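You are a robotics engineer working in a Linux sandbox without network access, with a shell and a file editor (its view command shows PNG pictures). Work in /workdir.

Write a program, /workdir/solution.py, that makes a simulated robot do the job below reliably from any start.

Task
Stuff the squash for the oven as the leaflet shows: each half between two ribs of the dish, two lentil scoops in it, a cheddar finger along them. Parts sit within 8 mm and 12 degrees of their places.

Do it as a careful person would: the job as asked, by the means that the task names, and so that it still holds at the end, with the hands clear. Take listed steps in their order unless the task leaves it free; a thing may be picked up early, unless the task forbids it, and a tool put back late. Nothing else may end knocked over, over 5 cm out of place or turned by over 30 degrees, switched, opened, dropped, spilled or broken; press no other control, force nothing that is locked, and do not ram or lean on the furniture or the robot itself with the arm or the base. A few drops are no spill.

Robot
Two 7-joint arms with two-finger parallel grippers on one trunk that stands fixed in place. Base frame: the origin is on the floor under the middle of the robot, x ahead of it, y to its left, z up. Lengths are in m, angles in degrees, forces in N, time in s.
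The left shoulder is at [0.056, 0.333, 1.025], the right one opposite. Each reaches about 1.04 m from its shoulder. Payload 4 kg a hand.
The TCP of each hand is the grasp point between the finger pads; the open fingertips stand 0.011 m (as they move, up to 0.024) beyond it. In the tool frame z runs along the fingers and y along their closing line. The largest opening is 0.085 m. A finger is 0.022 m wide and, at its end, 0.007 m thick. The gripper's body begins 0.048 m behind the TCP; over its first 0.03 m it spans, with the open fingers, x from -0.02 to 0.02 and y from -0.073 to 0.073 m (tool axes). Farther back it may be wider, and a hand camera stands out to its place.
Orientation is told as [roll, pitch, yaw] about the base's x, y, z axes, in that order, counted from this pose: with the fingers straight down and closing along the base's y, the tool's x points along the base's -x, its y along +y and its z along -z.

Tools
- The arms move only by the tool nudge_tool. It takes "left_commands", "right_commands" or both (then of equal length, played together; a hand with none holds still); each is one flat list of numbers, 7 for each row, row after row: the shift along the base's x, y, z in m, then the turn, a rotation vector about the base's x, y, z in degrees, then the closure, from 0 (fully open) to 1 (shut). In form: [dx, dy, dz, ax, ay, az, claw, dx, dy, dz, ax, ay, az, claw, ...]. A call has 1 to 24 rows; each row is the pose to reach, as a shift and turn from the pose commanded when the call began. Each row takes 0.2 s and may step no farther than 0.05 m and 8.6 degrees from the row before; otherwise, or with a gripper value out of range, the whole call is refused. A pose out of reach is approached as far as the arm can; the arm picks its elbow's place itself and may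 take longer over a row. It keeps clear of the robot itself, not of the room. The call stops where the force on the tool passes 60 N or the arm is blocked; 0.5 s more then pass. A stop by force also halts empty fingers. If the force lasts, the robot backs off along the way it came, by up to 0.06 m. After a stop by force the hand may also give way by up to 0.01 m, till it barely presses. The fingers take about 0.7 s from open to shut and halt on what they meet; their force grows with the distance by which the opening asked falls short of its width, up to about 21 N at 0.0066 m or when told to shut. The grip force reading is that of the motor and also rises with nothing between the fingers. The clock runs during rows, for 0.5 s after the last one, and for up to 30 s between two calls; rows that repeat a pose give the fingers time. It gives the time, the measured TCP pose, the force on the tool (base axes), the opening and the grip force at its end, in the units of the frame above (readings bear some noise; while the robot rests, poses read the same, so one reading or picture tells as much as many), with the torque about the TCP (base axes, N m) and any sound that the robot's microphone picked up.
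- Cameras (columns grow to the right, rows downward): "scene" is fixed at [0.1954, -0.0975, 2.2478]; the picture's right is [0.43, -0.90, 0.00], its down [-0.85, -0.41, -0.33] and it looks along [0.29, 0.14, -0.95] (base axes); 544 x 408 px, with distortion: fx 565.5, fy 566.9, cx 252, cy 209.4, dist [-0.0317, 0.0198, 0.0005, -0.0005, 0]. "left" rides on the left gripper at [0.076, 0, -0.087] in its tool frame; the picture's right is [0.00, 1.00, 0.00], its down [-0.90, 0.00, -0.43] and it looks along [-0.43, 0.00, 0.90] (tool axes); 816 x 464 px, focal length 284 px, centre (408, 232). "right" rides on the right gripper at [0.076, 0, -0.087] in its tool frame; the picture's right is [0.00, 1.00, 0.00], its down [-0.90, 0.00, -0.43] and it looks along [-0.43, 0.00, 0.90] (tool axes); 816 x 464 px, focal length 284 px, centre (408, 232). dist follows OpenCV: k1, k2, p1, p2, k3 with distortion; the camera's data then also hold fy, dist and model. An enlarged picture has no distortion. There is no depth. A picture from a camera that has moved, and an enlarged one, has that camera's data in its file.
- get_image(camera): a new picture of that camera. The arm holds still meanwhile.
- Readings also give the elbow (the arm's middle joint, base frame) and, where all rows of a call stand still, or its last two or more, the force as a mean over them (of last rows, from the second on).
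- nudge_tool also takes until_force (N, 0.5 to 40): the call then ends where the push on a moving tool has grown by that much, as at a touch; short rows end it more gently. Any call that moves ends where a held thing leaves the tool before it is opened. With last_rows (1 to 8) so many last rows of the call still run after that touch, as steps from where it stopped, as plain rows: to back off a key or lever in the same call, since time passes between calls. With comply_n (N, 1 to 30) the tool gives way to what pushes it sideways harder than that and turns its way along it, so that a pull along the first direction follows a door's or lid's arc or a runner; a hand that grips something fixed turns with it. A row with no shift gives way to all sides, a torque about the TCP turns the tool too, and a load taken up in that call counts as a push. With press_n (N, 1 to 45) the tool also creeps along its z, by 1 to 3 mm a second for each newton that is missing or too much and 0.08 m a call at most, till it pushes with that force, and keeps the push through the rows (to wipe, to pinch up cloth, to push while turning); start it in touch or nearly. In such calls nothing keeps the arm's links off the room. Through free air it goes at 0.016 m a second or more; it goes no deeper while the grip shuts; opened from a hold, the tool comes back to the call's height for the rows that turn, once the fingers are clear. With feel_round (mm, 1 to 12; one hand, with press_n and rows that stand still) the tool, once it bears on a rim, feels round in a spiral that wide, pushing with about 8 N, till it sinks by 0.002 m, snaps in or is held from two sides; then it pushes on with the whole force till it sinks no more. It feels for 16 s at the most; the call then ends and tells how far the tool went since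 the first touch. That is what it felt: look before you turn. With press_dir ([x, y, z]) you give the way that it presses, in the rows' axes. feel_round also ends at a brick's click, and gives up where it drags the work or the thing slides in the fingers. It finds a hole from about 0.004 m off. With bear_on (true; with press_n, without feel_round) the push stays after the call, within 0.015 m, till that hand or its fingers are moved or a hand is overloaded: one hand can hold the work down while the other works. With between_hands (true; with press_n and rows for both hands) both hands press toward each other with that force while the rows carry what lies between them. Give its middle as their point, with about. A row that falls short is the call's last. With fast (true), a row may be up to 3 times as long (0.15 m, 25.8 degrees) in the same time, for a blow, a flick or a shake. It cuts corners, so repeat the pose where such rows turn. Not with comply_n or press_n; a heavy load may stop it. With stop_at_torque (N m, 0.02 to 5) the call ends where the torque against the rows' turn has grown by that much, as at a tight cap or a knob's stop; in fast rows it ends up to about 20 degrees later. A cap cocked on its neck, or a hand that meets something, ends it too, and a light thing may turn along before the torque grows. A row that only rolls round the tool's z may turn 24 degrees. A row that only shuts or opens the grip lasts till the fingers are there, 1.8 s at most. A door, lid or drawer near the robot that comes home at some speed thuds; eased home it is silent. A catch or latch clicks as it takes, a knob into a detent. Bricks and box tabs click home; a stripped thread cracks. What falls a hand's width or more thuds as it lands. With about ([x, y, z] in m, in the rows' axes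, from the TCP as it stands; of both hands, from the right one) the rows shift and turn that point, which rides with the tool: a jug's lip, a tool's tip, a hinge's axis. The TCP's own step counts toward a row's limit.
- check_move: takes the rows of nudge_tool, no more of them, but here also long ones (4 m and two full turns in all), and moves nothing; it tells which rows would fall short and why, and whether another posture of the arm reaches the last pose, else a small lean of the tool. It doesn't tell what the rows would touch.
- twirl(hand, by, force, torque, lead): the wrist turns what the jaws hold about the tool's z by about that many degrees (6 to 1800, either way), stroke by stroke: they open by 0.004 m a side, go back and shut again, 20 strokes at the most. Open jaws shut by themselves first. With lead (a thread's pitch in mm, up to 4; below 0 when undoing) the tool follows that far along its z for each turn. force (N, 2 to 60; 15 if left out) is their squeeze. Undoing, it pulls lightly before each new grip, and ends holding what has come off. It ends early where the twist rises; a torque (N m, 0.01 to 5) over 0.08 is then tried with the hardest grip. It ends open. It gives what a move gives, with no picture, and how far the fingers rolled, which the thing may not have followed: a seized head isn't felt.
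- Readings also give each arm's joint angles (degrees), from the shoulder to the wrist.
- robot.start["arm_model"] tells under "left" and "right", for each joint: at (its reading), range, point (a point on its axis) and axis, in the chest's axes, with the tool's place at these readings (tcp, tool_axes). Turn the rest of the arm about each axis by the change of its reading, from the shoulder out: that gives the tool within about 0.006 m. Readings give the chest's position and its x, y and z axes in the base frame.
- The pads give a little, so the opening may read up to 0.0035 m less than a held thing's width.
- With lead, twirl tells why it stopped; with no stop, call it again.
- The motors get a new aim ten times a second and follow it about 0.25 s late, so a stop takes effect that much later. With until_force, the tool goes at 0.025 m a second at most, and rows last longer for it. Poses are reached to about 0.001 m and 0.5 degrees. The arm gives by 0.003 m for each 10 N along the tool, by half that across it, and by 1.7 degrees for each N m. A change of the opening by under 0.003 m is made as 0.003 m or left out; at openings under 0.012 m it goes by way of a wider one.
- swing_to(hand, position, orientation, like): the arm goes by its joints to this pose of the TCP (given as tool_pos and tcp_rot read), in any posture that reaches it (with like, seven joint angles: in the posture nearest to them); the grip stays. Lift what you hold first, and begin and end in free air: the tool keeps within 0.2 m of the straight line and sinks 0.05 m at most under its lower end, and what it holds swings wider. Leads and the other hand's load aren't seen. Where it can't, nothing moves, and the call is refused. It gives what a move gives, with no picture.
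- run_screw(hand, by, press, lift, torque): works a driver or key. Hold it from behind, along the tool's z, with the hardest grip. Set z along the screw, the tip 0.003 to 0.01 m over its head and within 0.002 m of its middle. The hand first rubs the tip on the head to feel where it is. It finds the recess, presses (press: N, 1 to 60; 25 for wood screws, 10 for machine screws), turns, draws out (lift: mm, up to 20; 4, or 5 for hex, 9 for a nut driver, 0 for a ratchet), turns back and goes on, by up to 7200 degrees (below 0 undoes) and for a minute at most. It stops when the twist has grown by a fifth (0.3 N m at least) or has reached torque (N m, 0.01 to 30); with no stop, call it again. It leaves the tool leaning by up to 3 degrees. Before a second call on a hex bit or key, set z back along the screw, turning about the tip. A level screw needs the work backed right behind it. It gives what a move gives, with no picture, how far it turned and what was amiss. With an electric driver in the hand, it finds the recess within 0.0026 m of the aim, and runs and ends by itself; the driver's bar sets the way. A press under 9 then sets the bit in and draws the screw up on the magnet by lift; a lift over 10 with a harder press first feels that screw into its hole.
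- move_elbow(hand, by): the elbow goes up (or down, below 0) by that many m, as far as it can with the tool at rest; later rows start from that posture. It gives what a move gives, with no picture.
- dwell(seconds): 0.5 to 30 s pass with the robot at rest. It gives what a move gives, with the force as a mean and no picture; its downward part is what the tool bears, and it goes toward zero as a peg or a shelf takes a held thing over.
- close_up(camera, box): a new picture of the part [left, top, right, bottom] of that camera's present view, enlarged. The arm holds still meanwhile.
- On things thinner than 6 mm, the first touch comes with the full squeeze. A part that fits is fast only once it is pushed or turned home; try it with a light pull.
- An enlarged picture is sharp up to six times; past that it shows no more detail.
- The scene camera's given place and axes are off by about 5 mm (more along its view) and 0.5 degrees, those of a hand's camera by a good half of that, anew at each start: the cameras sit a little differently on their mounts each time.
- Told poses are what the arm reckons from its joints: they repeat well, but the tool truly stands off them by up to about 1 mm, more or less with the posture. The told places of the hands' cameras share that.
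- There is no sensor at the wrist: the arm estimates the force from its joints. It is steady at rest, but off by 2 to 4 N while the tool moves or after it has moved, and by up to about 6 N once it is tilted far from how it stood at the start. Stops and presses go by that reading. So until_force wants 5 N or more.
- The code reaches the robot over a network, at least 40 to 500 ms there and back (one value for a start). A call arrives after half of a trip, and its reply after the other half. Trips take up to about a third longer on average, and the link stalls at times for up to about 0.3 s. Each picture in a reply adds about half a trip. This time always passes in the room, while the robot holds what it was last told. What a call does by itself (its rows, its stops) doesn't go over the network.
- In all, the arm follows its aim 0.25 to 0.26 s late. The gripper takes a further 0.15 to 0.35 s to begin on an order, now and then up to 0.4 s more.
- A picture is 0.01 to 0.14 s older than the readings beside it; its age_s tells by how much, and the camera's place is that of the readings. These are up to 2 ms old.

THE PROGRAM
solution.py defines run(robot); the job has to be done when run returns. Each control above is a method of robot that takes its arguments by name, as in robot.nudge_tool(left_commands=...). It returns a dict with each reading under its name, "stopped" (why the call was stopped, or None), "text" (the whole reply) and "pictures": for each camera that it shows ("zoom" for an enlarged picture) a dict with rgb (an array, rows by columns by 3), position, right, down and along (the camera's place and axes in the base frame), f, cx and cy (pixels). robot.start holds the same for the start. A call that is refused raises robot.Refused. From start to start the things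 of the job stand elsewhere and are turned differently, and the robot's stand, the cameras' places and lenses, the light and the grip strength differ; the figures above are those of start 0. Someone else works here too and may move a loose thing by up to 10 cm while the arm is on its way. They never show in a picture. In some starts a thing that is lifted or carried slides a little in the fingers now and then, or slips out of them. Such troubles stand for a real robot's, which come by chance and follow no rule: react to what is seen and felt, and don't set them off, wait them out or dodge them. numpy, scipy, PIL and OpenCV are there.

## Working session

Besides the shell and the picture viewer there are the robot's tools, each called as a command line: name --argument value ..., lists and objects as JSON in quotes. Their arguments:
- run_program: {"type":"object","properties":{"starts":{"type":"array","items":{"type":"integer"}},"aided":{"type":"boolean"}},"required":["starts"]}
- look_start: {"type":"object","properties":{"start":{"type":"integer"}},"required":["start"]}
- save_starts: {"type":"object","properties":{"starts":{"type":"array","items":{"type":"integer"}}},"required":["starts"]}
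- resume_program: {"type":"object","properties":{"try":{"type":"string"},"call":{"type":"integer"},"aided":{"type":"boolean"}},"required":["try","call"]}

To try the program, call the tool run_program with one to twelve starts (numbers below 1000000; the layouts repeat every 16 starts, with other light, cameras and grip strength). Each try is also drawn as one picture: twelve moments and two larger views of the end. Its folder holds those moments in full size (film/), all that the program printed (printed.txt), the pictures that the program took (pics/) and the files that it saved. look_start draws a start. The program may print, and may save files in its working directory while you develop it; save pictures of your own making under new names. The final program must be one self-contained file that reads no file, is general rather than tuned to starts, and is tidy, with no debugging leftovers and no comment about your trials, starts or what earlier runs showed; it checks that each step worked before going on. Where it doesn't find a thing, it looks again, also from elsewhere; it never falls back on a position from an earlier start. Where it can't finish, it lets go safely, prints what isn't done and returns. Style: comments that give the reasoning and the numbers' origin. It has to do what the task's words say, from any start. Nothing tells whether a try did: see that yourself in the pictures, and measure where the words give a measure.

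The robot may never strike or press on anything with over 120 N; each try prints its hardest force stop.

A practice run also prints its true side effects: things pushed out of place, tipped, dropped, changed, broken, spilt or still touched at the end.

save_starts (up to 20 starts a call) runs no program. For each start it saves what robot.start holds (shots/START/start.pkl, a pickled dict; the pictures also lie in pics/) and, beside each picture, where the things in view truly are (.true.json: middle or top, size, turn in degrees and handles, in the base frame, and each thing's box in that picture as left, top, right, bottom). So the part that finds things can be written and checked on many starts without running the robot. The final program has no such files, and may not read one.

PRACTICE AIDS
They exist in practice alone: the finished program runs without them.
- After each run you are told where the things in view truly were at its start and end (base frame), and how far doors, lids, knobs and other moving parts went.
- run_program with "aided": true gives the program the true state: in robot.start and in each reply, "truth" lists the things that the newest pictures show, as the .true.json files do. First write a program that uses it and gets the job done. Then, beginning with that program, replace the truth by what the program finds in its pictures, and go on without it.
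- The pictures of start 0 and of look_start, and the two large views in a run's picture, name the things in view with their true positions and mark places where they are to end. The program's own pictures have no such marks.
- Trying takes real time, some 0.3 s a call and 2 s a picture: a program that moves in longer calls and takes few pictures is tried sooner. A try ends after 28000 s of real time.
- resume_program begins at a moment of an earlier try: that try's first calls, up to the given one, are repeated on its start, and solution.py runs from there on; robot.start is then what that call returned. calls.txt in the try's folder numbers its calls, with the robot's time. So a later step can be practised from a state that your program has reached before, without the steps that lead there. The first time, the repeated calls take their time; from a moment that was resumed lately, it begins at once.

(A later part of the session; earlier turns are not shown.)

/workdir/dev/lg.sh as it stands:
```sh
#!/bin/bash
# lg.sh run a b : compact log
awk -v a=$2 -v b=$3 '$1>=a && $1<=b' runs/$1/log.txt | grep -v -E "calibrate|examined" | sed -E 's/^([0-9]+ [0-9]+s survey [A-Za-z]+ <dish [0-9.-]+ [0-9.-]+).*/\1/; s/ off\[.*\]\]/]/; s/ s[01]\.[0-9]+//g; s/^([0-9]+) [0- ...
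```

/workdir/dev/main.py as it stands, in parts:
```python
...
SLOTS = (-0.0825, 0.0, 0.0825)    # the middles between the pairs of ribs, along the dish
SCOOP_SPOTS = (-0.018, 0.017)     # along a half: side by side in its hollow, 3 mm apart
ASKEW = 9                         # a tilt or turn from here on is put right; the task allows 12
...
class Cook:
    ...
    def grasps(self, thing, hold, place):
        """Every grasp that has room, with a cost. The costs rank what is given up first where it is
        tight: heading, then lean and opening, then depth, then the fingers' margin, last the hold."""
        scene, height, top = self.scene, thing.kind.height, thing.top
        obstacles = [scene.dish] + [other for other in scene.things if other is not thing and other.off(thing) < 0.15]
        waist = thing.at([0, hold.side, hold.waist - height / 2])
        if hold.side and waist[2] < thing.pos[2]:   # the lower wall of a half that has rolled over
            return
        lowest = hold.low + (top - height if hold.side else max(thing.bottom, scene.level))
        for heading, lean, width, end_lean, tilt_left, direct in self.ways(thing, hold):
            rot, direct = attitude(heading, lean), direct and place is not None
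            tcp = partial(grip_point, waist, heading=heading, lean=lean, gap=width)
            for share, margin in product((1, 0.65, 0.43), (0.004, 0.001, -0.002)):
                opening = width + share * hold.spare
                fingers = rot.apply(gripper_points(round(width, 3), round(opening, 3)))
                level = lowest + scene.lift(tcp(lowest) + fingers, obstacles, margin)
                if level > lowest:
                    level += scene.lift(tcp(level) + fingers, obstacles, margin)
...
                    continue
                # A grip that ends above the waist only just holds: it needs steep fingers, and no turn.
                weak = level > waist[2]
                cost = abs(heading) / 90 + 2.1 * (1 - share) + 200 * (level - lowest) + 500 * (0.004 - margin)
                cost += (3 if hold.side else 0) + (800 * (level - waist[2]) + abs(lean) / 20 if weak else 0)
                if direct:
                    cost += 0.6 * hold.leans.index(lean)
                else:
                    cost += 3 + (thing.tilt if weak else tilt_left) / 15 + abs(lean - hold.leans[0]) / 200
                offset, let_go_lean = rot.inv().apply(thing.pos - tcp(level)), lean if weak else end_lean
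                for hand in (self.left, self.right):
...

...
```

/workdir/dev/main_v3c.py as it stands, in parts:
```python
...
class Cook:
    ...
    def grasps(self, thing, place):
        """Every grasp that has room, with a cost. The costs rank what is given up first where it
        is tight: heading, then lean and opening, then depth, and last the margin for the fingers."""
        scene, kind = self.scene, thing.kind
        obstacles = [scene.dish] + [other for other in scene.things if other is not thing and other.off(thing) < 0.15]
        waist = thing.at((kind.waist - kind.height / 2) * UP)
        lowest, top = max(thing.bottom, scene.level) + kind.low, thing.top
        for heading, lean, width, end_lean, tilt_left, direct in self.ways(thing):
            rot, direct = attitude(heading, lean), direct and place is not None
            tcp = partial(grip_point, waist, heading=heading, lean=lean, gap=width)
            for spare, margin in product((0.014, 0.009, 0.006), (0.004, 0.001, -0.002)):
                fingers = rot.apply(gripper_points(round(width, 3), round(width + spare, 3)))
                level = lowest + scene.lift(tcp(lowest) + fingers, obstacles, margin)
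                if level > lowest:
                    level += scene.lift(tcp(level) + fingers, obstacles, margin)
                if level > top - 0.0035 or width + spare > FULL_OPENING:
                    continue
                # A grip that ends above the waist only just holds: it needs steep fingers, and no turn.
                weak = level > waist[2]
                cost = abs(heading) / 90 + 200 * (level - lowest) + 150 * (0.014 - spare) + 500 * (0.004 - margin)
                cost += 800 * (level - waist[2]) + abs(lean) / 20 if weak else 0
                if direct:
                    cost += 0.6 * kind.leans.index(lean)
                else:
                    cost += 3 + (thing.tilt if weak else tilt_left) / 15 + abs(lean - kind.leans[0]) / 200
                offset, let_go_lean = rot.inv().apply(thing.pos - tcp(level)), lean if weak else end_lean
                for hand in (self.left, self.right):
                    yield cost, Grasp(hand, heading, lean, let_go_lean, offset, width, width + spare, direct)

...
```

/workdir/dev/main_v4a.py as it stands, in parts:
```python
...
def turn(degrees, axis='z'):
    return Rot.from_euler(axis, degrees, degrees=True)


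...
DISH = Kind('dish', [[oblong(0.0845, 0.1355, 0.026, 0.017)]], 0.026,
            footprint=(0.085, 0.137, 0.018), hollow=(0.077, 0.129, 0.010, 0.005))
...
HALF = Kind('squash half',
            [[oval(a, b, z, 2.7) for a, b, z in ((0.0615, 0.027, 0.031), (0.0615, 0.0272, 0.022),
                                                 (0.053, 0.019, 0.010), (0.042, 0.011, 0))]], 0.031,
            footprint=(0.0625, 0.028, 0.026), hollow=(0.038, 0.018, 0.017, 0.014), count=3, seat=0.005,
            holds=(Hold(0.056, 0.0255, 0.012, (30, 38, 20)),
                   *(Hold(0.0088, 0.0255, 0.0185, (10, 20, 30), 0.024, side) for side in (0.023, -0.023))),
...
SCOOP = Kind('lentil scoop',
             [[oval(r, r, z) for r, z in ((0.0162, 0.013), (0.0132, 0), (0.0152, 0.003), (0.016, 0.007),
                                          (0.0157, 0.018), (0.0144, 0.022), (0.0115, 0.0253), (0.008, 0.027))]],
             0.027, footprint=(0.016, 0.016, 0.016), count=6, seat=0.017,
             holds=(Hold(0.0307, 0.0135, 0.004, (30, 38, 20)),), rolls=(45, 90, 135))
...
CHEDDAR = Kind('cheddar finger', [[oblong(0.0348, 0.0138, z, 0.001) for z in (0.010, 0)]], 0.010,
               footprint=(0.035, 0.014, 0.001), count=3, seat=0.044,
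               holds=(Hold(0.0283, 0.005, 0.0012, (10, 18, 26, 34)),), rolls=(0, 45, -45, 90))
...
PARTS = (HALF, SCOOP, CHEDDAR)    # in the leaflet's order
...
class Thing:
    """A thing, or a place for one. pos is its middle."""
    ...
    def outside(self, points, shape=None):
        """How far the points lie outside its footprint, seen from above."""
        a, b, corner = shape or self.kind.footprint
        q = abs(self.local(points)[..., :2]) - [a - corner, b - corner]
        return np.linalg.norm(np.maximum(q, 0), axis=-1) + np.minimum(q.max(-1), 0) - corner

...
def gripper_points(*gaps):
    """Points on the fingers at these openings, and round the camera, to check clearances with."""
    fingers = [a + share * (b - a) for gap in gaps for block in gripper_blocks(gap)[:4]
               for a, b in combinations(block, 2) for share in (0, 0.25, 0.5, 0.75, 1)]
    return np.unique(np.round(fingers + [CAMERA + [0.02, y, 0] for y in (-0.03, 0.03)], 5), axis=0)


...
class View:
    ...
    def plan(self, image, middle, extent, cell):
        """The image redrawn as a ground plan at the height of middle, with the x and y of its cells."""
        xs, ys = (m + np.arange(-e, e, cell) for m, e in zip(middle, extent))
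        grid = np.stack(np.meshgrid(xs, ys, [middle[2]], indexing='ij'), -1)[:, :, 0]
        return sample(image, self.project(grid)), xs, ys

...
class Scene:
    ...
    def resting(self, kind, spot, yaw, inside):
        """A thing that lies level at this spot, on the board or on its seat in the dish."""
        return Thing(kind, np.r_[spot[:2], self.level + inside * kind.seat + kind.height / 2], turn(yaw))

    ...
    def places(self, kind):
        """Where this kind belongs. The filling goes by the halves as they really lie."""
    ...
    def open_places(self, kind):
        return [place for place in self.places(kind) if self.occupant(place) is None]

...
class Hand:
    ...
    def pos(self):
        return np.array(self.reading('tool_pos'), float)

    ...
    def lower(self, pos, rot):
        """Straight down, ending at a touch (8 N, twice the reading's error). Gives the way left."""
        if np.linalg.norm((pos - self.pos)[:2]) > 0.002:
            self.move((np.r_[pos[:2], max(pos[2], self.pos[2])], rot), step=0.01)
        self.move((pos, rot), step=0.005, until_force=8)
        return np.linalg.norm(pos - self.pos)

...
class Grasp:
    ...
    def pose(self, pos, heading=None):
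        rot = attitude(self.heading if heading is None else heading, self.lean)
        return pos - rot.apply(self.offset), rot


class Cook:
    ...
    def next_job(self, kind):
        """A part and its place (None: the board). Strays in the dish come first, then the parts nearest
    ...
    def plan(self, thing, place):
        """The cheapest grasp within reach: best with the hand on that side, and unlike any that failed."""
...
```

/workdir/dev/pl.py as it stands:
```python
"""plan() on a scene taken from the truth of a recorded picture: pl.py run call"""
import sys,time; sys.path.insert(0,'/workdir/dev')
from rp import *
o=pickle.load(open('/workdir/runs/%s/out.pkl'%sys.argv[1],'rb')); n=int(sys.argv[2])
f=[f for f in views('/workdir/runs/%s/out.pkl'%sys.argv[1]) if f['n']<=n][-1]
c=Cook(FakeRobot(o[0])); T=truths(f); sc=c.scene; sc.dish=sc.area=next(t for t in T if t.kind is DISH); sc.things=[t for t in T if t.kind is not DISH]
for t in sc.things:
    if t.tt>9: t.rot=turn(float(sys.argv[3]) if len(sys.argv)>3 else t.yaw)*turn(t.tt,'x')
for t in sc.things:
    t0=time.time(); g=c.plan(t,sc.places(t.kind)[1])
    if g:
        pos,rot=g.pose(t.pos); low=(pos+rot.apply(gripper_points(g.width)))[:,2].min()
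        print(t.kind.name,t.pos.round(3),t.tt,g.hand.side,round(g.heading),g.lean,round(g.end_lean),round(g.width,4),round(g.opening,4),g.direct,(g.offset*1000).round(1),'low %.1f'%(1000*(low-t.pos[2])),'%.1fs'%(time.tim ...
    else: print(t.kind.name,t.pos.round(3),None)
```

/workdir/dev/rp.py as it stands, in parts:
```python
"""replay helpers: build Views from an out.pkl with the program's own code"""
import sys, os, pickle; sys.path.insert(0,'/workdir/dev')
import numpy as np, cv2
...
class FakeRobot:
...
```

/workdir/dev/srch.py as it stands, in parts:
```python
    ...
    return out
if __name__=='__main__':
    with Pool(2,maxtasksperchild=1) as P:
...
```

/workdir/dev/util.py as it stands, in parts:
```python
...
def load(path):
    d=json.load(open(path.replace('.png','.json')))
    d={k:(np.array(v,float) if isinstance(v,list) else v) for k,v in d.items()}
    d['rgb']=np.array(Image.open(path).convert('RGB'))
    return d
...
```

run_program --starts '[54,9,1075]' --aided true

```text
start 54: the program ran to its end; ended at 388 s after 222 calls; force stops 0; side effects: none; picture: runs/033_start54/film.png
truly, at the start (base frame, m): hollow squash half middle [0.712, 0.305, 0.775], turned -90.0 degrees; lentil stuffing scoop middle [0.747, -0.245, 0.773], turned -90.0 degrees; lentil stuffing scoop middle [0.672, -0.245, 0.773], turned -90.0 degrees; cheddar finger middle [0.589, 0.263, 0.765], turned 38.0 degrees; hollow squash half middle [0.712, 0.222, 0.775], turned -90.0 degrees; lentil stuffing scoop middle [0.747, -0.315, 0.773], turned -90.0 degrees; lentil stuffing scoop middle [0.672, -0.315, 0.773], turned -90.0 degrees; cheddar finger middle [0.602, 0.16, 0.765], turned 0.0 degrees; hollow squash half middle [0.712, 0.139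, 0.775], turned -90.0 degrees; lentil stuffing scoop middle [0.747, -0.385, 0.773], turned -90.0 degrees; lentil stuffing scoop middle [0.672, -0.385, 0.773], turned -90.0 degrees; cheddar finger middle [0.597, -0.297, 0.765], turned -86.0 degrees; walnut carving board middle [0.672, -0.05, 0.755], turned -90.0 degrees; ribbed oven dish middle [0.694, -0.05, 0.773], turned -90.0 degrees
truly, at the end (base frame, m): hollow squash half middle [0.692, 0.034, 0.78], turned -90.0 degrees; lentil stuffing scoop middle [0.747, -0.245, 0.773], turned -90.0 degrees; lentil stuffing scoop middle [0.672, -0.245, 0.773], turned -90.0 degrees; cheddar finger middle [0.589, 0.263, 0.765], turned 38.0 degrees; hollow squash half middle [0.693, -0.051, 0.78], turned -90.0 degrees; lentil stuffing scoop middle [0.747, -0.315, 0.773], turned -90.0 degrees; lentil stuffing scoop middle [0.672, -0.315, 0.773], turned -90.0 degrees; cheddar finger middle [0.602, 0.16, 0.765], turned 0.0 degrees; hollow squash half middle [0.692, -0.133, 0.78], turned -90.0 degrees; lentil stuffing scoop middle [0.747, -0.385, 0.773], turned -90.0 degrees; lentil stuffing scoop middle [0.672, -0.385, 0.773], turned -90.0 degrees; cheddar finger middle [0.597, -0.297, 0.765], turned -86.0 degrees; cream side plate middle [0.727, 0.507, 0.76], turned 13.0 degrees
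Not in place: 6 x lentil scoop, 3 x cheddar finger
calls 222 troubles 6 drops 0 max tilt 0

start 9: the program ran to its end; ended at 451 s after 247 calls; force stops 0; side effects: none; picture: runs/033_start9/film.png
truly, at the start (base frame, m): hollow squash half middle [0.662, 0.405, 0.775], turned -90.0 degrees; lentil stuffing scoop middle [0.689, -0.152, 0.773], turned 116.0 degrees; lentil stuffing scoop middle [0.633, -0.157, 0.773], turned -67.0 degrees; cheddar finger middle [0.552, 0.375, 0.765], turned 0.0 degrees; hollow squash half middle [0.662, 0.322, 0.775], turned -90.0 degrees; lentil stuffing scoop middle [0.697, -0.215, 0.773], turned -90.0 degrees; lentil stuffing scoop middle [0.635, -0.21, 0.773], turned -7.0 degrees; cheddar finger middle [0.566, 0.244, 0.765], turned -10.0 degrees; hollow squash half middle [0.662, 0.239, 0.775], turned -90.0 degrees; lentil stuffing scoop middle [0.697, -0.285, 0.773], turned -90.0 degrees; lentil stuffing scoop middle [0.622, -0.285, 0.773], turned -90.0 degrees; cheddar finger middle [0.552, -0.215, 0.765], turned 0.0 degrees; ribbed oven dish middle [0.644, 0.05, 0.773], turned -90.0 degrees; walnut carving board middle [0.622, 0.05, 0.755], turned -90.0 degrees; squash leaflet middle [0.886, -0.144, 0.883], turned -91.0 degrees
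truly, at the end (base frame, m): hollow squash half middle [0.643, 0.132, 0.78], turned -90.0 degrees; lentil stuffing scoop middle [0.689, -0.152, 0.773], turned 116.0 degrees; lentil stuffing scoop middle [0.633, -0.157, 0.773], turned -67.0 degrees; cheddar finger middle [0.552, 0.375, 0.765], turned 0.0 degrees; hollow squash half middle [0.643, 0.05, 0.78], turned -90.0 degrees; lentil stuffing scoop middle [0.697, -0.215, 0.773], turned -90.0 degrees; lentil stuffing scoop middle [0.635, -0.21, 0.773], turned -7.0 degrees; cheddar finger middle [0.566, 0.244, 0.765], turned -10.0 degrees; hollow squash half middle [0.643, -0.033, 0.78], turned -90.0 degrees; lentil stuffing scoop middle [0.697, -0.285, 0.773], turned -90.0 degrees; lentil stuffing scoop middle [0.622, -0.285, 0.773], turned -90.0 degrees; cheddar finger middle [0.552, -0.215, 0.765], turned 0.0 degrees; cream side plate middle [0.651, 0.631, 0.76], turned 16.0 degrees
Not in place: 6 x lentil scoop, 3 x cheddar finger
calls 247 troubles 6 drops 0 max tilt 0

start 1075: the program ran to its end; ended at 563 s after 348 calls; force stops 0; side effects: none; picture: runs/033_start1075/film.png
truly, at the start (base frame, m): hollow squash half middle [0.612, 0.355, 0.775], turned -90.0 degrees; lentil stuffing scoop middle [0.647, -0.195, 0.773], turned -90.0 degrees; lentil stuffing scoop middle [0.572, -0.195, 0.773], turned -90.0 degrees; cheddar finger middle [0.485, 0.319, 0.765], turned -4.0 degrees; hollow squash half middle [0.612, 0.272, 0.775], turned -90.0 degrees; lentil stuffing scoop middle [0.647, -0.265, 0.773], turned -90.0 degrees; lentil stuffing scoop middle [0.572, -0.265, 0.773], turned -90.0 degrees; cheddar finger middle [0.49, 0.22, 0.765], turned -38.0 degrees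; hollow squash half middle [0.612, 0.189, 0.775], turned -90.0 degrees; lentil stuffing scoop middle [0.647, -0.335, 0.773], turned -90.0 degrees; lentil stuffing scoop middle [0.561, -0.326, 0.773], turned 115.0 degrees; cheddar finger middle [0.5, -0.278, 0.765], turned 167.0 degrees; ribbed oven dish middle [0.594, 0.0, 0.773], turned -90.0 degrees; walnut carving board middle [0.572, 0.0, 0.755], turned -90.0 degrees; squash leaflet middle [0.826, -0.194, 0.883], turned -93.0 degrees; dinner fork middle [0.805, 0.167, 0.772], turned 19.0 degrees
truly, at the end (base frame, m): hollow squash half middle [0.593, 0.082, 0.78], turned -90.0 degrees; lentil stuffing scoop middle [0.647, -0.195, 0.773], turned -90.0 degrees; lentil stuffing scoop middle [0.572, -0.195, 0.773], turned -90.0 degrees; cheddar finger middle [0.485, 0.319, 0.765], turned -4.0 degrees; hollow squash half middle [0.593, 0.0, 0.78], turned -90.0 degrees; lentil stuffing scoop middle [0.647, -0.265, 0.773], turned -90.0 degrees; lentil stuffing scoop middle [0.572, -0.265, 0.773], turned -90.0 degrees; cheddar finger middle [0.49, 0.22, 0.765], turned -38.0 degrees; hollow squash half middle [0.593, -0.083, 0.78], turned -90.0 degrees; lentil stuffing scoop middle [0.647, -0.335, 0.773], turned -90.0 degrees; lentil stuffing scoop middle [0.561, -0.326, 0.773], turned 115.0 degrees; cheddar finger middle [0.5, -0.278, 0.765], turned 167.0 degrees; cream side plate middle [0.598, 0.543, 0.76], turned 0.0 degrees
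Not in place: 6 x lentil scoop, 3 x cheddar finger
calls 348 troubles 9 drops 0 max tilt 0
```

```bash
cd /workdir && for r in 54 9 1075; do echo == $r; dev/lg.sh 033_start$r 0 400 130 | grep -v -E "survey|NODELIVER"; done
```

```text
== 54
9 SWING
26 inspect <half 712.1 138.7 774.0 y-0.2 t0 m0.97 err 0.1 -0.3 -1.0 -0.2>
26 plan [left h-0 l30>30 w56.0 o70 direct]
30 grip 0.056 0.0533 0.056 11.2
33 FAKE
55 inspect <half 696.0 65.4 791.1 y-0.5 t30 m0.87 err 1.0 1.4 -0.9 -0.5 TILT35>
55 plan [left h-1 l30>30 w56.0 o70 ASIDE]
61 grip 0.056 0.0533 0.0553 4.9
65 LAID [698.2, 144.3, 799.0]
76 inspect <half 702.0 162.2 775.7 y1.3 t0 m0.97 err -0.0 -0.8 0.7 -0.7>
76 plan [left h1 l20>20 w8.8 o33 direct]
80 grip 0.0088 0.0061 0.0088 27.1
90 done
92 inspect <half 712.0 221.6 775.7 y-0.1 t0 m1.00 err -0.0 -0.4 0.7 -0.1>
92 plan [left h-0 l30>30 w56.0 o70 direct]
96 grip 0.056 0.0533 0.056 11.2
99 FAKE
121 inspect <half 694.2 52.5 786.1 y0.4 t25 m0.94 err 0.2 1.5 1.1 0.4 TILT25>
121 plan [left h0 l30>30 w56.0 o70 ASIDE]
134 NOGRIP 0.056 0.07 0.0709 0.2
156 inspect <half 697.9 52.1 785.5 y-1.4 t24 m0.91 err 0.9 1.1 0.5 0.6 TILT24>
156 plan [left h-1 l10>11 w8.8 o33 ASIDE]
162 grip 0.0088 0.0061 0.0088 23.6
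166 LAID [702.5, 157.2, 819.3]
184 inspect <half 702.7 140.8 775.7 y1.7 t0 m1.00 err -0.3 -0.2 0.7 -0.3>
184 plan [left h2 l30>30 w56.0 o70 direct]
188 grip 0.056 0.0533 0.056 11.1
197 done
199 inspect <half 711.4 304.7 775.8 y-0.1 t0 m1.00 err -0.6 -0.3 0.8 -0.1>
199 plan [left h-0 l30>30 w56.0 o70 direct]
203 grip 0.056 0.0533 0.056 11.3
206 FAKE
== 9
19 inspect <half 662.8 238.8 774.9 y0.2 t0 m1.00 err 0.8 -0.2 -0.1 0.2>
19 plan [left h0 l30>30 w56.0 o70 direct]
23 grip 0.056 0.0533 0.0559 4.8
26 FAKE
48 inspect <half 644.4 146.3 782.1 y-1.3 t14 m0.90 err 0.4 -0.7 -1.9 0.7 TILT17>
48 plan [left h-1 l30>30 w56.0 o70 ASIDE]
54 grip 0.056 0.0533 0.0564 8.5
58 LAID [649.6, 236.1, 809.5]
69 inspect <half 652.4 241.2 776.5 y0.8 t0 m1.00 err 0.4 0.2 1.5 -0.2>
69 plan [left h1 l30>30 w56.0 o70 direct]
73 grip 0.056 0.0533 0.0559 5.4
82 done
84 inspect <half 662.5 322.2 776.3 y0.4 t0 m1.00 err 0.5 0.2 1.3 0.4>
84 plan [left h0 l30>30 w56.0 o70 direct]
88 grip 0.056 0.0533 0.0559 5.2
91 FAKE
113 inspect <half 644.6 167.1 787.9 y-1.3 t31 m0.83 err 1.6 0.1 -5.1 -0.3 TILT42>
113 plan [left h-1 l30>31 w56.0 o70 ASIDE]
121 grip 0.056 0.0515 0.054 6.5
125 LAID [645.0, 303.8, 797.3]
143 inspect <half 650.0 327.3 776.1 y1.8 t0 m1.00 err 1.0 0.3 1.1 0.8>
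143 plan [left h2 l30>30 w56.0 o65 direct]
147 grip 0.056 0.0533 0.0559 4.8
156 done
158 inspect <half 662.6 405.4 776.2 y0.3 t0 m1.00 err 0.6 0.4 1.2 0.3>
158 plan [left h0 l30>30 w56.0 o70 direct]
162 grip 0.056 0.0533 0.0559 4.9
165 FAKE
187 inspect <half 641.9 151.0 784.4 y1.6 t25 m0.90 err 0.9 -0.0 -0.6 -0.4 TILT25>
187 plan [left h2 l30>29 w56.0 o70 ASIDE]
195 stopped left stopped in row 3 (left hand): the held thing left the tool;  -0.7 -0.4 0.6 [-0.3, -1.1, 0.4] [49.8, 48.1, 41.2, 1
197 grip 0.056 0.0395 0.0564 23.1
201 LAID [649.2, 305.6, 807.2]
219 inspect <half 652.3 314.9 776.3 y2.0 t0 m1.00 err 0.3 -0.1 1.3 -0.0>
219 plan [left h2 l30>30 w56.0 o70 direct]
223 grip 0.056 0.0533 0.0559 5.4
232 done
== 1075
19 inspect <half 612.6 189.3 773.6 y-0.0 t0 m1.00 err 0.6 0.3 -1.4 -0.0>
19 plan [left h-0 l30>30 w56.0 o70 direct]
23 grip 0.056 0.0533 0.056 5.7
26 FAKE
48 inspect <half 596.4 119.2 790.9 y0.6 t34 m0.86 err 1.4 2.2 -2.1 -1.4 TILT43>
48 plan [left h1 l30>29 w56.0 o70 ASIDE]
61 NOGRIP 0.056 0.07 0.0705 0
83 inspect <half 597.3 120.4 794.2 y0.1 t48 m0.79 err 1.3 2.4 0.2 0.1 TILT50>
83 plan [left h0 l10>10 w56.0 o70 ASIDE]
96 NOGRIP 0.056 0.07 0.0705 0.1
118 inspect <half 598.6 119.5 790.6 y-0.7 t34 m0.84 err 1.6 2.5 -2.4 -0.7 TILT43>
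118 plan [left h-1 l10>10 w8.8 o33 ASIDE]
124 grip 0.0088 0.0061 0.0087 16.5
128 LAID [602.1, 204.3, 822.9]
139 inspect <half 601.9 189.2 775.7 y3.6 t0 m1.00 err -0.1 0.2 0.7 -0.4>
139 plan [left h4 l30>30 w56.0 o70 direct]
143 grip 0.056 0.0533 0.056 6
153 done
155 inspect <half 612.2 272.5 775.6 y0.1 t0 m1.00 err 0.2 0.5 0.6 0.1>
155 plan [left h0 l30>30 w56.0 o70 direct]
159 grip 0.056 0.0533 0.056 3.9
162 FAKE
184 inspect <half 595.4 102.7 785.4 y-0.4 t25 m0.87 err 1.4 1.7 0.4 0.6 TILT26>
184 plan [left h-0 l30>30 w56.0 o70 ASIDE]
197 NOGRIP 0.056 0.07 0.0708 0
219 inspect <half 597.4 102.6 785.6 y-1.4 t25 m0.87 err 1.4 1.6 0.6 0.6 TILT25>
219 plan [left h-1 l10>10 w8.8 o33 ASIDE]
225 grip 0.0088 0.0061 0.0087 15.8
229 LAID [601.0, 208.9, 818.8]
247 inspect <half 602.0 192.5 775.7 y1.1 t0 m1.00 err -0.0 0.5 0.7 0.1>
247 plan [left h1 l30>30 w56.0 o70 direct]
251 grip 0.056 0.0533 0.056 6
260 done
262 inspect <half 612.0 355.0 775.7 y0.1 t0 m1.00 err -0.0 0.0 0.7 0.1>
262 plan [left h0 l30>30 w56.0 o70 direct]
266 grip 0.056 0.0533 0.056 5.4
269 FAKE
291 inspect <half 594.7 101.0 784.9 y-1.4 t20 m0.87 err 0.7 1.0 -0.1 0.6 TILT21>
291 plan [left h-1 l10>10 w8.8 o33 ASIDE]
297 grip 0.0088 0.0061 0.0087 6.5
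301 LAID [601.4, 209.8, 818.5]
319 inspect <half 602.5 193.1 775.8 y0.5 t0 m1.00 err 0.5 0.1 0.8 0.5>
319 plan [left h1 l30>30 w56.0 o70 direct]
323 grip 0.056 0.0533 0.056 4.8
327 stopped left stopped in row 10 (left hand): the force on the tool changed -1.1 0.8 -1.1 [-0.9, 0.3, -4.7] [63.6, 50.1, 47.5, 1
333 done
```

```bash
cd /workdir && python3 - <<'EOF'
s=open('dev/main.py').read()
def rep(old,new):
    global s
    assert s.count(old)==1,(s.count(old),old)
    s=s.replace(old,new)
rep('''        scene, height, top = self.scene, thing.kind.height, thing.top
''','''        scene, top = self.scene, thing.top
''')
rep('''hold.waist - height / 2])''','''hold.waist - thing.kind.height / 2])''')
rep('''(top - height if hold.side else''','''(waist[2] - hold.waist if hold.side else''')
rep('''                cost += (3 if hold.side else 0) + (800 * (level - waist[2]) + abs(lean) / 20 if weak else 0)
''','''                cost += 800 * (level - waist[2]) + abs(lean) / 20 if weak else 0
                # A wall is the poorer hold, except on a half that has rolled: its belly slides from the pads.
                cost += 3 - tilt_left / 4 if hold.side else 0
''')
rep('''        """Every grasp that has room, with a cost. The costs rank what is given up first where it is
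        tight: heading, then lean and opening, then depth, then the fingers' margin, last the hold."""''',
'''        """Every grasp that has room, with a cost. The costs rank what is given up first where it
        is tight: heading, then lean and opening, then depth, and last the margin for the fingers."""''')
open('dev/main.py','w').write(s)
EOF
awk 'length>120' dev/main.py; python3 dev/pl.py 023_start54 168 0 | grep squash; cp dev/main.py dev/main_v4b.py; cat dev/main.py dev/log.py dev/stress.py > solution.py; cat > dev/verdict.py <<'EOF'
"""verdict.py prefix...: the parts' true end places against the leaflet's, from each try's report"""
import sys,glob,re,os,numpy as np
print(os.listdir(glob.glob('/workdir/runs/%s*'%sys.argv[1])[0]))
EOF
python3 dev/verdict.py 033; cat runs/033_start9/printed.txt
```

```text
squash half [0.699 0.068 0.794] 48 left 0 10 10 0.0088 0.0328 False [-5.6  8.  42.5] low 16.8 0.1s
squash half [ 0.693 -0.05   0.78 ] 0 left 0 30 30 0.056 0.07 True [-5.  -0.  19.4] low -3.5 0.1s
squash half [ 0.693 -0.133  0.78 ] 0 right -1 30 30 0.056 0.07 True [-8.8  0.  23.3] low 1.8 0.1s
['log.txt', 'film', 'calls.txt', 'solution.py', 'printed.txt', 'pics', 'out.pkl', 'film.png']
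Not in place: 6 x lentil scoop, 3 x cheddar finger
calls 247 troubles 6 drops 0 max tilt 0
```

run_program --starts '[76,77,78,79]' --aided true

```text
start 76: the program ran to its end; ended at 898 s after 502 calls; force stops 0; side effects: none; picture: runs/034_start76/film.png
truly, at the start (base frame, m): hollow squash half middle [0.662, 0.305, 0.775], turned -90.0 degrees; lentil stuffing scoop middle [0.697, -0.245, 0.773], turned -90.0 degrees; lentil stuffing scoop middle [0.622, -0.245, 0.773], turned -90.0 degrees; cheddar finger middle [0.552, 0.275, 0.765], turned 0.0 degrees; hollow squash half middle [0.662, 0.222, 0.775], turned -90.0 degrees; lentil stuffing scoop middle [0.697, -0.315, 0.773], turned -90.0 degrees; lentil stuffing scoop middle [0.613, -0.305, 0.773], turned 131.0 degrees; cheddar finger middle [0.552, 0.16, 0.765], turned 0.0 degrees; hollow squash half middle [0.662, 0.139, 0.775], turned -90.0 degrees; lentil stuffing scoop middle [0.697, -0.385, 0.773], turned -90.0 degrees; lentil stuffing scoop middle [0.622, -0.385, 0.773], turned -90.0 degrees; cheddar finger middle [0.552, -0.315, 0.765], turned 0.0 degrees; ribbed oven dish middle [0.644, -0.05, 0.773], turned -90.0 degrees; walnut carving board middle [0.622, -0.05, 0.755], turned -90.0 degrees; dinner fork middle [0.855, 0.117, 0.772], turned 19.0 degrees; squash leaflet middle [0.885, -0.231, 0.883], turned -91.0 degrees
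truly, at the end (base frame, m): hollow squash half middle [0.643, -0.049, 0.78], turned -91.0 degrees; lentil stuffing scoop middle [0.66, 0.031, 0.79], turned -89.0 degrees; lentil stuffing scoop middle [0.625, 0.031, 0.79], turned -69.0 degrees; cheddar finger middle [0.645, 0.031, 0.809], turned 90.0 degrees; hollow squash half middle [0.643, -0.132, 0.78], turned -91.0 degrees; lentil stuffing scoop middle [0.631, -0.052, 0.79], turned 106.0 degrees; lentil stuffing scoop middle [0.663, -0.049, 0.79], turned 137.0 degrees; cheddar finger middle [0.644, -0.049, 0.809], turned 89.0 degrees; hollow squash half middle [0.643, 0.031, 0.78], turned -90.0 degrees; lentil stuffing scoop middle [0.663, -0.133, 0.79], turned -172.0 degrees; lentil stuffing scoop middle [0.625, -0.132, 0.79], turned -91.0 degrees; cheddar finger middle [0.645, -0.132, 0.809], turned -91.0 degrees; cream side plate middle [0.658, 0.532, 0.76], turned -5.0 degrees
All three halves are stuffed.
calls 502 troubles 10 drops 6 max tilt 0

start 77: the program ran to its end; ended at 996 s after 480 calls; force stops 0; side effects: none; picture: runs/034_start77/film.png
truly, at the start (base frame, m): hollow squash half middle [0.662, 0.405, 0.775], turned -90.0 degrees; lentil stuffing scoop middle [0.697, -0.145, 0.773], turned -90.0 degrees; lentil stuffing scoop middle [0.622, -0.145, 0.773], turned -90.0 degrees; cheddar finger middle [0.552, 0.375, 0.765], turned 0.0 degrees; hollow squash half middle [0.662, 0.322, 0.775], turned -90.0 degrees; lentil stuffing scoop middle [0.694, -0.198, 0.773], turned -160.0 degrees; lentil stuffing scoop middle [0.622, -0.215, 0.773], turned -90.0 degrees; cheddar finger middle [0.542, 0.274, 0.765], turned 47.0 degrees; hollow squash half middle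 [0.662, 0.239, 0.775], turned -90.0 degrees; lentil stuffing scoop middle [0.697, -0.285, 0.773], turned -90.0 degrees; lentil stuffing scoop middle [0.62, -0.268, 0.773], turned -62.0 degrees; cheddar finger middle [0.552, -0.215, 0.765], turned 0.0 degrees; ribbed oven dish middle [0.644, 0.05, 0.773], turned -90.0 degrees; walnut carving board middle [0.622, 0.05, 0.755], turned -90.0 degrees
truly, at the end (base frame, m): hollow squash half middle [0.643, 0.132, 0.78], turned -90.0 degrees; lentil stuffing scoop middle [0.626, 0.133, 0.79], turned -137.0 degrees; lentil stuffing scoop middle [0.659, 0.13, 0.79], turned -89.0 degrees; cheddar finger middle [0.644, 0.132, 0.809], turned 90.0 degrees; hollow squash half middle [0.643, 0.051, 0.78], turned -90.0 degrees; lentil stuffing scoop middle [0.658, 0.049, 0.79], turned -168.0 degrees; lentil stuffing scoop middle [0.625, 0.051, 0.79], turned -136.0 degrees; cheddar finger middle [0.644, 0.051, 0.809], turned 90.0 degrees; hollow squash half middle [0.643, -0.032, 0.78], turned -91.0 degrees; lentil stuffing scoop middle [0.624, -0.032, 0.79], turned -90.0 degrees; lentil stuffing scoop middle [0.66, -0.032, 0.79], turned -64.0 degrees; cheddar finger middle [0.644, -0.032, 0.809], turned -90.0 degrees; cream side plate middle [0.734, 0.615, 0.76], turned -15.0 degrees
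All three halves are stuffed.
calls 480 troubles 9 drops 5 max tilt 180

start 78: the program ran to its end; ended at 1539 s after 817 calls; force stops 0; side effects: none; picture: runs/034_start78/film.png
truly, at the start (base frame, m): hollow squash half middle [0.612, 0.405, 0.775], turned -90.0 degrees; lentil stuffing scoop middle [0.647, -0.145, 0.773], turned -90.0 degrees; lentil stuffing scoop middle [0.572, -0.145, 0.773], turned -90.0 degrees; cheddar finger middle [0.502, 0.375, 0.765], turned 0.0 degrees; hollow squash half middle [0.612, 0.322, 0.775], turned -90.0 degrees; lentil stuffing scoop middle [0.643, -0.208, 0.773], turned 106.0 degrees; lentil stuffing scoop middle [0.572, -0.215, 0.773], turned -90.0 degrees; cheddar finger middle [0.502, 0.26, 0.765], turned 0.0 degrees; hollow squash half middle [0.612, 0.239, 0.775], turned -90.0 degrees; lentil stuffing scoop middle [0.647, -0.285, 0.773], turned -90.0 degrees; lentil stuffing scoop middle [0.572, -0.285, 0.773], turned -90.0 degrees; cheddar finger middle [0.502, -0.215, 0.765], turned 0.0 degrees; ribbed oven dish middle [0.594, 0.05, 0.773], turned -90.0 degrees; walnut carving board middle [0.572, 0.05, 0.755], turned -90.0 degrees; dinner fork middle [0.805, 0.217, 0.772], turned 19.0 degrees; squash leaflet middle [0.825, -0.126, 0.883], turned -86.0 degrees
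truly, at the end (base frame, m): hollow squash half middle [0.593, 0.132, 0.78], turned -90.0 degrees; lentil stuffing scoop middle [0.575, -0.032, 0.79], turned 48.0 degrees; lentil stuffing scoop middle [0.61, 0.13, 0.79], turned -91.0 degrees; cheddar finger middle [0.594, 0.132, 0.809], turned 91.0 degrees; hollow squash half middle [0.594, 0.049, 0.78], turned -90.0 degrees; lentil stuffing scoop middle [0.575, 0.132, 0.79], turned 103.0 degrees; lentil stuffing scoop middle [0.613, 0.05, 0.79], turned -89.0 degrees; cheddar finger middle [0.595, 0.049, 0.809], turned -90.0 degrees; hollow squash half middle [0.593, -0.032, 0.78], turned -90.0 degrees; lentil stuffing scoop middle [0.576, 0.049, 0.79], turned -99.0 degrees; lentil stuffing scoop middle [0.609, -0.034, 0.79], turned -91.0 degrees; cheddar finger middle [0.594, -0.032, 0.809], turned -91.0 degrees; cream side plate middle [0.615, 0.567, 0.76], turned 1.0 degrees
All three halves are stuffed.
calls 817 troubles 20 drops 7 max tilt 0

start 79: the program ran to its end; ended at 1033 s after 503 calls; force stops 0; side effects: none; picture: runs/034_start79/film.png
truly, at the start (base frame, m): hollow squash half middle [0.712, 0.305, 0.775], turned -90.0 degrees; lentil stuffing scoop middle [0.747, -0.245, 0.773], turned -90.0 degrees; lentil stuffing scoop middle [0.672, -0.245, 0.773], turned -90.0 degrees; cheddar finger middle [0.602, 0.275, 0.765], turned 0.0 degrees; hollow squash half middle [0.712, 0.222, 0.775], turned -90.0 degrees; lentil stuffing scoop middle [0.747, -0.315, 0.773], turned -90.0 degrees; lentil stuffing scoop middle [0.672, -0.315, 0.773], turned -90.0 degrees; cheddar finger middle [0.602, 0.16, 0.765], turned 0.0 degrees; hollow squash half middle [0.712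, 0.139, 0.775], turned -90.0 degrees; lentil stuffing scoop middle [0.766, -0.366, 0.773], turned -53.0 degrees; lentil stuffing scoop middle [0.672, -0.385, 0.773], turned -90.0 degrees; cheddar finger middle [0.602, -0.315, 0.765], turned 0.0 degrees; walnut carving board middle [0.672, -0.05, 0.755], turned -90.0 degrees; ribbed oven dish middle [0.694, -0.05, 0.773], turned -90.0 degrees; cream side plate middle [0.703, 0.53, 0.76], turned 32.0 degrees
truly, at the end (base frame, m): hollow squash half middle [0.693, 0.033, 0.78], turned -90.0 degrees; lentil stuffing scoop middle [0.713, 0.033, 0.79], turned -91.0 degrees; lentil stuffing scoop middle [0.676, -0.047, 0.79], turned -11.0 degrees; cheddar finger middle [0.694, 0.033, 0.809], turned 91.0 degrees; hollow squash half middle [0.693, -0.049, 0.78], turned -90.0 degrees; lentil stuffing scoop middle [0.713, -0.134, 0.79], turned -126.0 degrees; lentil stuffing scoop middle [0.677, 0.033, 0.79], turned -74.0 degrees; cheddar finger middle [0.694, -0.049, 0.809], turned -90.0 degrees; hollow squash half middle [0.693, -0.132, 0.78], turned -92.0 degrees; lentil stuffing scoop middle [0.71, -0.05, 0.79], turned -134.0 degrees; lentil stuffing scoop middle [0.675, -0.131, 0.79], turned -92.0 degrees; cheddar finger middle [0.694, -0.131, 0.809], turned -91.0 degrees; cream side plate middle [0.703, 0.53, 0.76], turned 32.0 degrees
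All three halves are stuffed.
calls 503 troubles 9 drops 7 max tilt 0
```

```bash
cd /workdir && python3 - <<'EOF'
import pickle
for run in ('034_start77','023_start57'):
    O=pickle.load(open('/workdir/runs/%s/out.pkl'%run,'rb'))
    last=None
    for n,r in enumerate(O):
        if r.get('pictures') and r.get('truth'):
            T=[(t['name'].split()[-1],t['centre'],t['tilt']) for t in r['truth'] if t['tilt']>20 and t['name'].split()[-1] in ('half','scoop','finger')]
            if T and T!=last: print(run,n,T); last=T
    del O
EOF
```

```text
034_start77 317 [('finger', [0.637, 0.17, 0.779], 90)]
034_start77 348 [('finger', [0.629, 0.23, 0.774], 90)]
034_start77 380 [('finger', [0.622, 0.242, 0.774], 90)]
034_start77 413 [('finger', [0.624, 0.291, 0.765], 180)]
034_start77 437 [('finger', [0.632, 0.236, 0.765], 180)]
034_start77 459 [('finger', [0.643, 0.132, 0.83], 180)]
034_start77 461 [('finger', [0.644, 0.132, 0.81], 180)]
034_start77 465 [('finger', [0.644, 0.132, 0.809], 180)]
023_start57 448 [('finger', [0.625, 0.236, 0.765], 180)]
023_start57 476 [('finger', [0.642, 0.134, 0.829], 180)]
023_start57 479 [('finger', [0.644, 0.131, 0.81], 179)]
023_start57 484 [('finger', [0.643, 0.132, 0.809], 180)]
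```

```bash
cd /workdir && cat > dev/mc.py <<'EOF'
"""random moves of the sought part; can the planner clear the stage?"""
import sys,time; sys.path.insert(0,'/workdir/dev')
from rp import *
from multiprocessing import Pool
st=pickle.load(open('/workdir/shots/0/start.pkl','rb'))
def one(seed):
    rng=np.random.default_rng(seed); c=Cook(FakeRobot(st)); sc=c.scene
    bx,by=rng.choice([.572,.622,.672]),rng.choice([-.05,0,.05,.1])
    sc.dish=sc.area=Thing(DISH,np.array([bx+.022,by,.773]),turn(0))
    mk=lambda k,x,y,yaw=0: sc.resting(k,np.array([bx+x,by+y]),yaw,False)
    T=[mk(HALF,.04,y) for y in (.189,.272,.355)]+[mk(SCOOP,x,y) for x in (0,.075) for y in (-.195,-.265,-.335)]
    T+=[mk(CHEDDAR,-.07,y,rng.choice([90,rng.uniform(-90,90)])) for y in (.21,.325,-.265)]
    kind=PARTS[seed%3]; sc.things=T
    for k in PARTS[:seed%3]:
        sc.things=[t for t in sc.things if t.kind is not k]+[replace(p) for p in sc.places(k)]
    for t in sc.things: t.match=1
    t=c.next_job(kind)[0]; others=[o for o in sc.things if o is not t]+[sc.dish]; p0=t.pos.copy()
    for _ in range(3000):
        a=rng.uniform(0,6.283); t.pos=p0+rng.uniform(.02,.1)*np.array([np.cos(a),np.sin(a),0]); P=t.points
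        gap=min(o.outside(P).min() for o in others)
        if .001<gap<.012 and abs(P[:,0]-bx).max()<.125 and abs(P[:,1]-by).max()<.405: break
    out=[]
    for _ in range(14):
        job=c.next_job(kind)
        if not job: break
        g=c.plan(*job)
        if g is None: c.missed.append((job[0],None)); out.append('N'); continue
        low=(g.pose(job[0].pos)[0]+g.pose(job[0].pos)[1].apply(gripper_points(g.width)))[:,2].min()-sc.level
        out.append(('w' if g.hold.side else 'd' if g.direct else 'a').upper() if low>g.hold.waist else ('w' if g.hold.side else 'd' if g.direct else 'a'))
        sc.things.remove(job[0]); sc.things.append(replace(job[1],match=1))
    return kind.name,''.join(out),len(sc.open_places(kind)),seed,(1000*(t.pos-[bx,by,0]))[:2].round().tolist(),round(gap*1000),bx,by
if __name__=='__main__':
    from collections import Counter
    with Pool(2) as P: R=P.map(one,range(300))
    for k,n in sorted(Counter(r[:3] for r in R).items()): print(k,n)
    for r in R:
        if r[2] or r[1]!=r[1].lower(): print(r)
EOF
OMP_NUM_THREADS=1 OPENBLAS_NUM_THREADS=1 python3 dev/mc.py
```

```text
('cheddar finger', 'add', 0) 13
('cheddar finger', 'dad', 0) 7
('cheddar finger', 'ddd', 0) 80
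('lentil scoop', 'dddddd', 0) 100
('squash half', 'ddd', 0) 22
('squash half', 'wdd', 0) 78
```

```bash
cd /workdir && python3 - <<'EOF'
s=open('dev/main.py').read()
def rep(old,new):
    global s
    assert s.count(old)==1,(s.count(old),old)
    s=s.replace(old,new)
rep('''# along a half: side by side in its hollow, 3 mm apart''','''# along a half, as the leaflet shows them: 3 mm apart in its hollow''')
open('dev/main.py','w').write(s)
EOF
diff dev/main_v3c.py dev/main.py; python3 -m pyflakes dev/main.py 2>&1 | head; cat dev/main.py dev/log.py > solution.py
```

```text
54a55,65
> class Hold:
>     """A way to take a thing between the pads. Heights count from its underside."""
>     width: float            # between the pads
>     waist: float            # the height at which they bear on it
>     low: float              # the height down to which the fingers reach
>     leans: tuple            # leans of the fingers from the vertical, the best first
>     spare: float = 0.014    # how much wider they open for it, where there is room
>     side: float = 0.0       # for a hold by a wall: how far that is from the thing's middle line
> 
> 
> @dataclass(eq=False)
64,67c75
<     width: float = 0.0      # between the pads
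<     waist: float = 0.0      # the height at which the pads bear on it
<     low: float = 0.0        # the height down to which the fingers reach
<     leans: tuple = ()       # leans of the fingers from the vertical, the best first
---
>     holds: tuple = ()       # how it can be gripped
80c88,89
< # the hand's camera look straight down and keeps the wrist within reach at the far slot.
---
> # the hand's camera look straight down and keeps the wrist within reach at the far slot. With
> # room on one side only, it hangs by that wall: its weight needs 0.012 of it between the pads.
85c94,96
<             width=0.056, waist=0.0255, low=0.012, leans=(30, 38, 20), rolls=(0, 25, -25, 55, -55))
---
>             holds=(Hold(0.056, 0.0255, 0.012, (30, 38, 20)),
>                    *(Hold(0.0088, 0.0255, 0.0185, (10, 20, 30), 0.024, side) for side in (0.023, -0.023))),
>             rolls=(0, 25, -25, 55, -55))
91c102
<              width=0.0307, waist=0.0135, low=0.004, leans=(30, 38, 20), rolls=(45, 90, 135))
---
>              holds=(Hold(0.0307, 0.0135, 0.004, (30, 38, 20)),), rolls=(45, 90, 135))
95c106
<                width=0.0283, waist=0.005, low=0.0012, leans=(10, 18, 26, 34), rolls=(0, 45, -45, 90))
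---
>                holds=(Hold(0.0283, 0.005, 0.0012, (10, 18, 26, 34)),), rolls=(0, 45, -45, 90))
102c113
< SCOOP_SPOTS = (-0.018, 0.017)     # along a half: side by side in its hollow, 3 mm apart
---
> SCOOP_SPOTS = (-0.018, 0.017)     # along a half, as the leaflet shows them: 3 mm apart in its hollow
239c250,251
<         pale = ramp(rich, 0.42, 0.52) * ramp(rich, 1.15, 0.95)
---
>         burnt = ramp(g * white[1], 235, 255)   # where red and green are clipped, yellow looks paler than it is
>         pale = ramp(rich + 0.25 * burnt, 0.42, 0.52) * ramp(rich, 1.15, 0.95)
683a696
>     hold: Hold
766,768c779,781
<         """A part and its place (None: the board). Strays in the dish come first, then the parts
<         nearest to it, so that none is carried over another. They fill the dish from the far
<         end; the cheddar, which lies on both sides, goes to the slots in the order it lies in."""
---
>         """A part and its place (None: the board). Strays in the dish come first, then the parts nearest
>         to it, so that none is carried over another; one that was missed waits. They fill the dish from
>         the far end; the cheddar, which lies on both sides, goes to the slots in the order it lies in."""
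779c792
<         for thing in sorted(free, key=lambda thing: scene.dish.outside(thing.pos)):
---
>         for thing in sorted(free, key=lambda t: (not scene.in_dish(t), len(self.misses(t)), scene.dish.outside(t.pos))):
790c803
<     def ways(self, thing):
---
>     def ways(self, thing, hold):
799c812
<             width = kind.width if usual or kind is HALF else np.ptp(turn(-heading).apply(thing.points)[:, 1])
---
>             width = hold.width if usual or kind is HALF else np.ptp(turn(-heading).apply(thing.points)[:, 1])
802c815
<             for lean in sorted({*kind.leans, *LEANS}):
---
>             for lean in sorted({*hold.leans, *LEANS}):
805c818
<                 yield heading, lean, width, end_lean, tilt_left, usual and lean in kind.leans
---
>                 yield heading, lean, width, end_lean, tilt_left, usual and lean in hold.leans
807c820
<     def grasps(self, thing, place):
---
>     def grasps(self, thing, hold, place):
810c823
<         scene, kind = self.scene, thing.kind
---
>         scene, top = self.scene, thing.top
812,814c825,829
<         waist = thing.at((kind.waist - kind.height / 2) * UP)
<         lowest, top = max(thing.bottom, scene.level) + kind.low, thing.top
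<         for heading, lean, width, end_lean, tilt_left, direct in self.ways(thing):
---
>         waist = thing.at([0, hold.side, hold.waist - thing.kind.height / 2])
>         if hold.side and waist[2] < thing.pos[2]:   # the lower wall of a half that has rolled over
>             return
>         lowest = hold.low + (waist[2] - hold.waist if hold.side else max(thing.bottom, scene.level))
>         for heading, lean, width, end_lean, tilt_left, direct in self.ways(thing, hold):
817,818c832,834
<             for spare, margin in product((0.014, 0.009, 0.006), (0.004, 0.001, -0.002)):
<                 fingers = rot.apply(gripper_points(round(width, 3), round(width + spare, 3)))
---
>             for share, margin in product((1, 0.65, 0.43), (0.004, 0.001, -0.002)):
>                 opening = width + share * hold.spare
>                 fingers = rot.apply(gripper_points(round(width, 3), round(opening, 3)))
822c838
<                 if level > top - 0.0035 or width + spare > FULL_OPENING:
---
>                 if level > top - 0.0035 or opening > FULL_OPENING:
826c842
<                 cost = abs(heading) / 90 + 200 * (level - lowest) + 150 * (0.014 - spare) + 500 * (0.004 - margin)
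---
>                 cost = abs(heading) / 90 + 2.1 * (1 - share) + 200 * (level - lowest) + 500 * (0.004 - margin)
827a844,845
>                 # A wall is the poorer hold, except on a half that has rolled: its belly slides from the pads.
>                 cost += 3 - tilt_left / 4 if hold.side else 0
829c847
<                     cost += 0.6 * kind.leans.index(lean)
---
>                     cost += 0.6 * hold.leans.index(lean)
831c849
<                     cost += 3 + (thing.tilt if weak else tilt_left) / 15 + abs(lean - kind.leans[0]) / 200
---
>                     cost += 3 + (thing.tilt if weak else tilt_left) / 15 + abs(lean - hold.leans[0]) / 200
834c852
<                     yield cost, Grasp(hand, heading, lean, let_go_lean, offset, width, width + spare, direct)
---
>                     yield cost, Grasp(hand, hold, heading, lean, let_go_lean, offset, width, opening, direct)
843c861,862
<             failures = sum(abs(old.heading - grasp.heading) + abs(old.lean - grasp.lean) < 20 for old in missed if old)
---
>             failures = sum(2 + (abs(old.heading - grasp.heading) + abs(old.lean - grasp.lean) < 20)
>                            for old in missed if old and old.hold is grasp.hold)
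847c866,867
<         for _, grasp in sorted(self.grasps(thing, place), key=price):
---
>         options = [option for hold in thing.kind.holds for option in self.grasps(thing, hold, place)]
>         for _, grasp in sorted(options, key=price):
928,929c948,950
<             if seen.match > 0.4:   # sideways, the pads centre it better than a picture does
<                 held = Thing(kind, hand.rot.inv().apply(seen.pos - hand.pos) * [1, 0, 1], hand.rot.inv() * seen.rot)
---
>             if seen.match > 0.4:
>                 held = Thing(kind, hand.rot.inv().apply(seen.pos - hand.pos), hand.rot.inv() * seen.rot)
>                 held.pos[1] = grasp.offset[1]   # sideways, the pads place it better than a picture does
951c972
<                  for x in (0, -0.04, 0.03) for side in (1, -1) for y in np.arange(0.19, 0.35, 0.015)]
---
>                  for x in (0, -0.04, 0.03) for side in (1, -1) for y in np.arange(0.18, 0.365, 0.01)]
python3.13: No module named pyflakes
```

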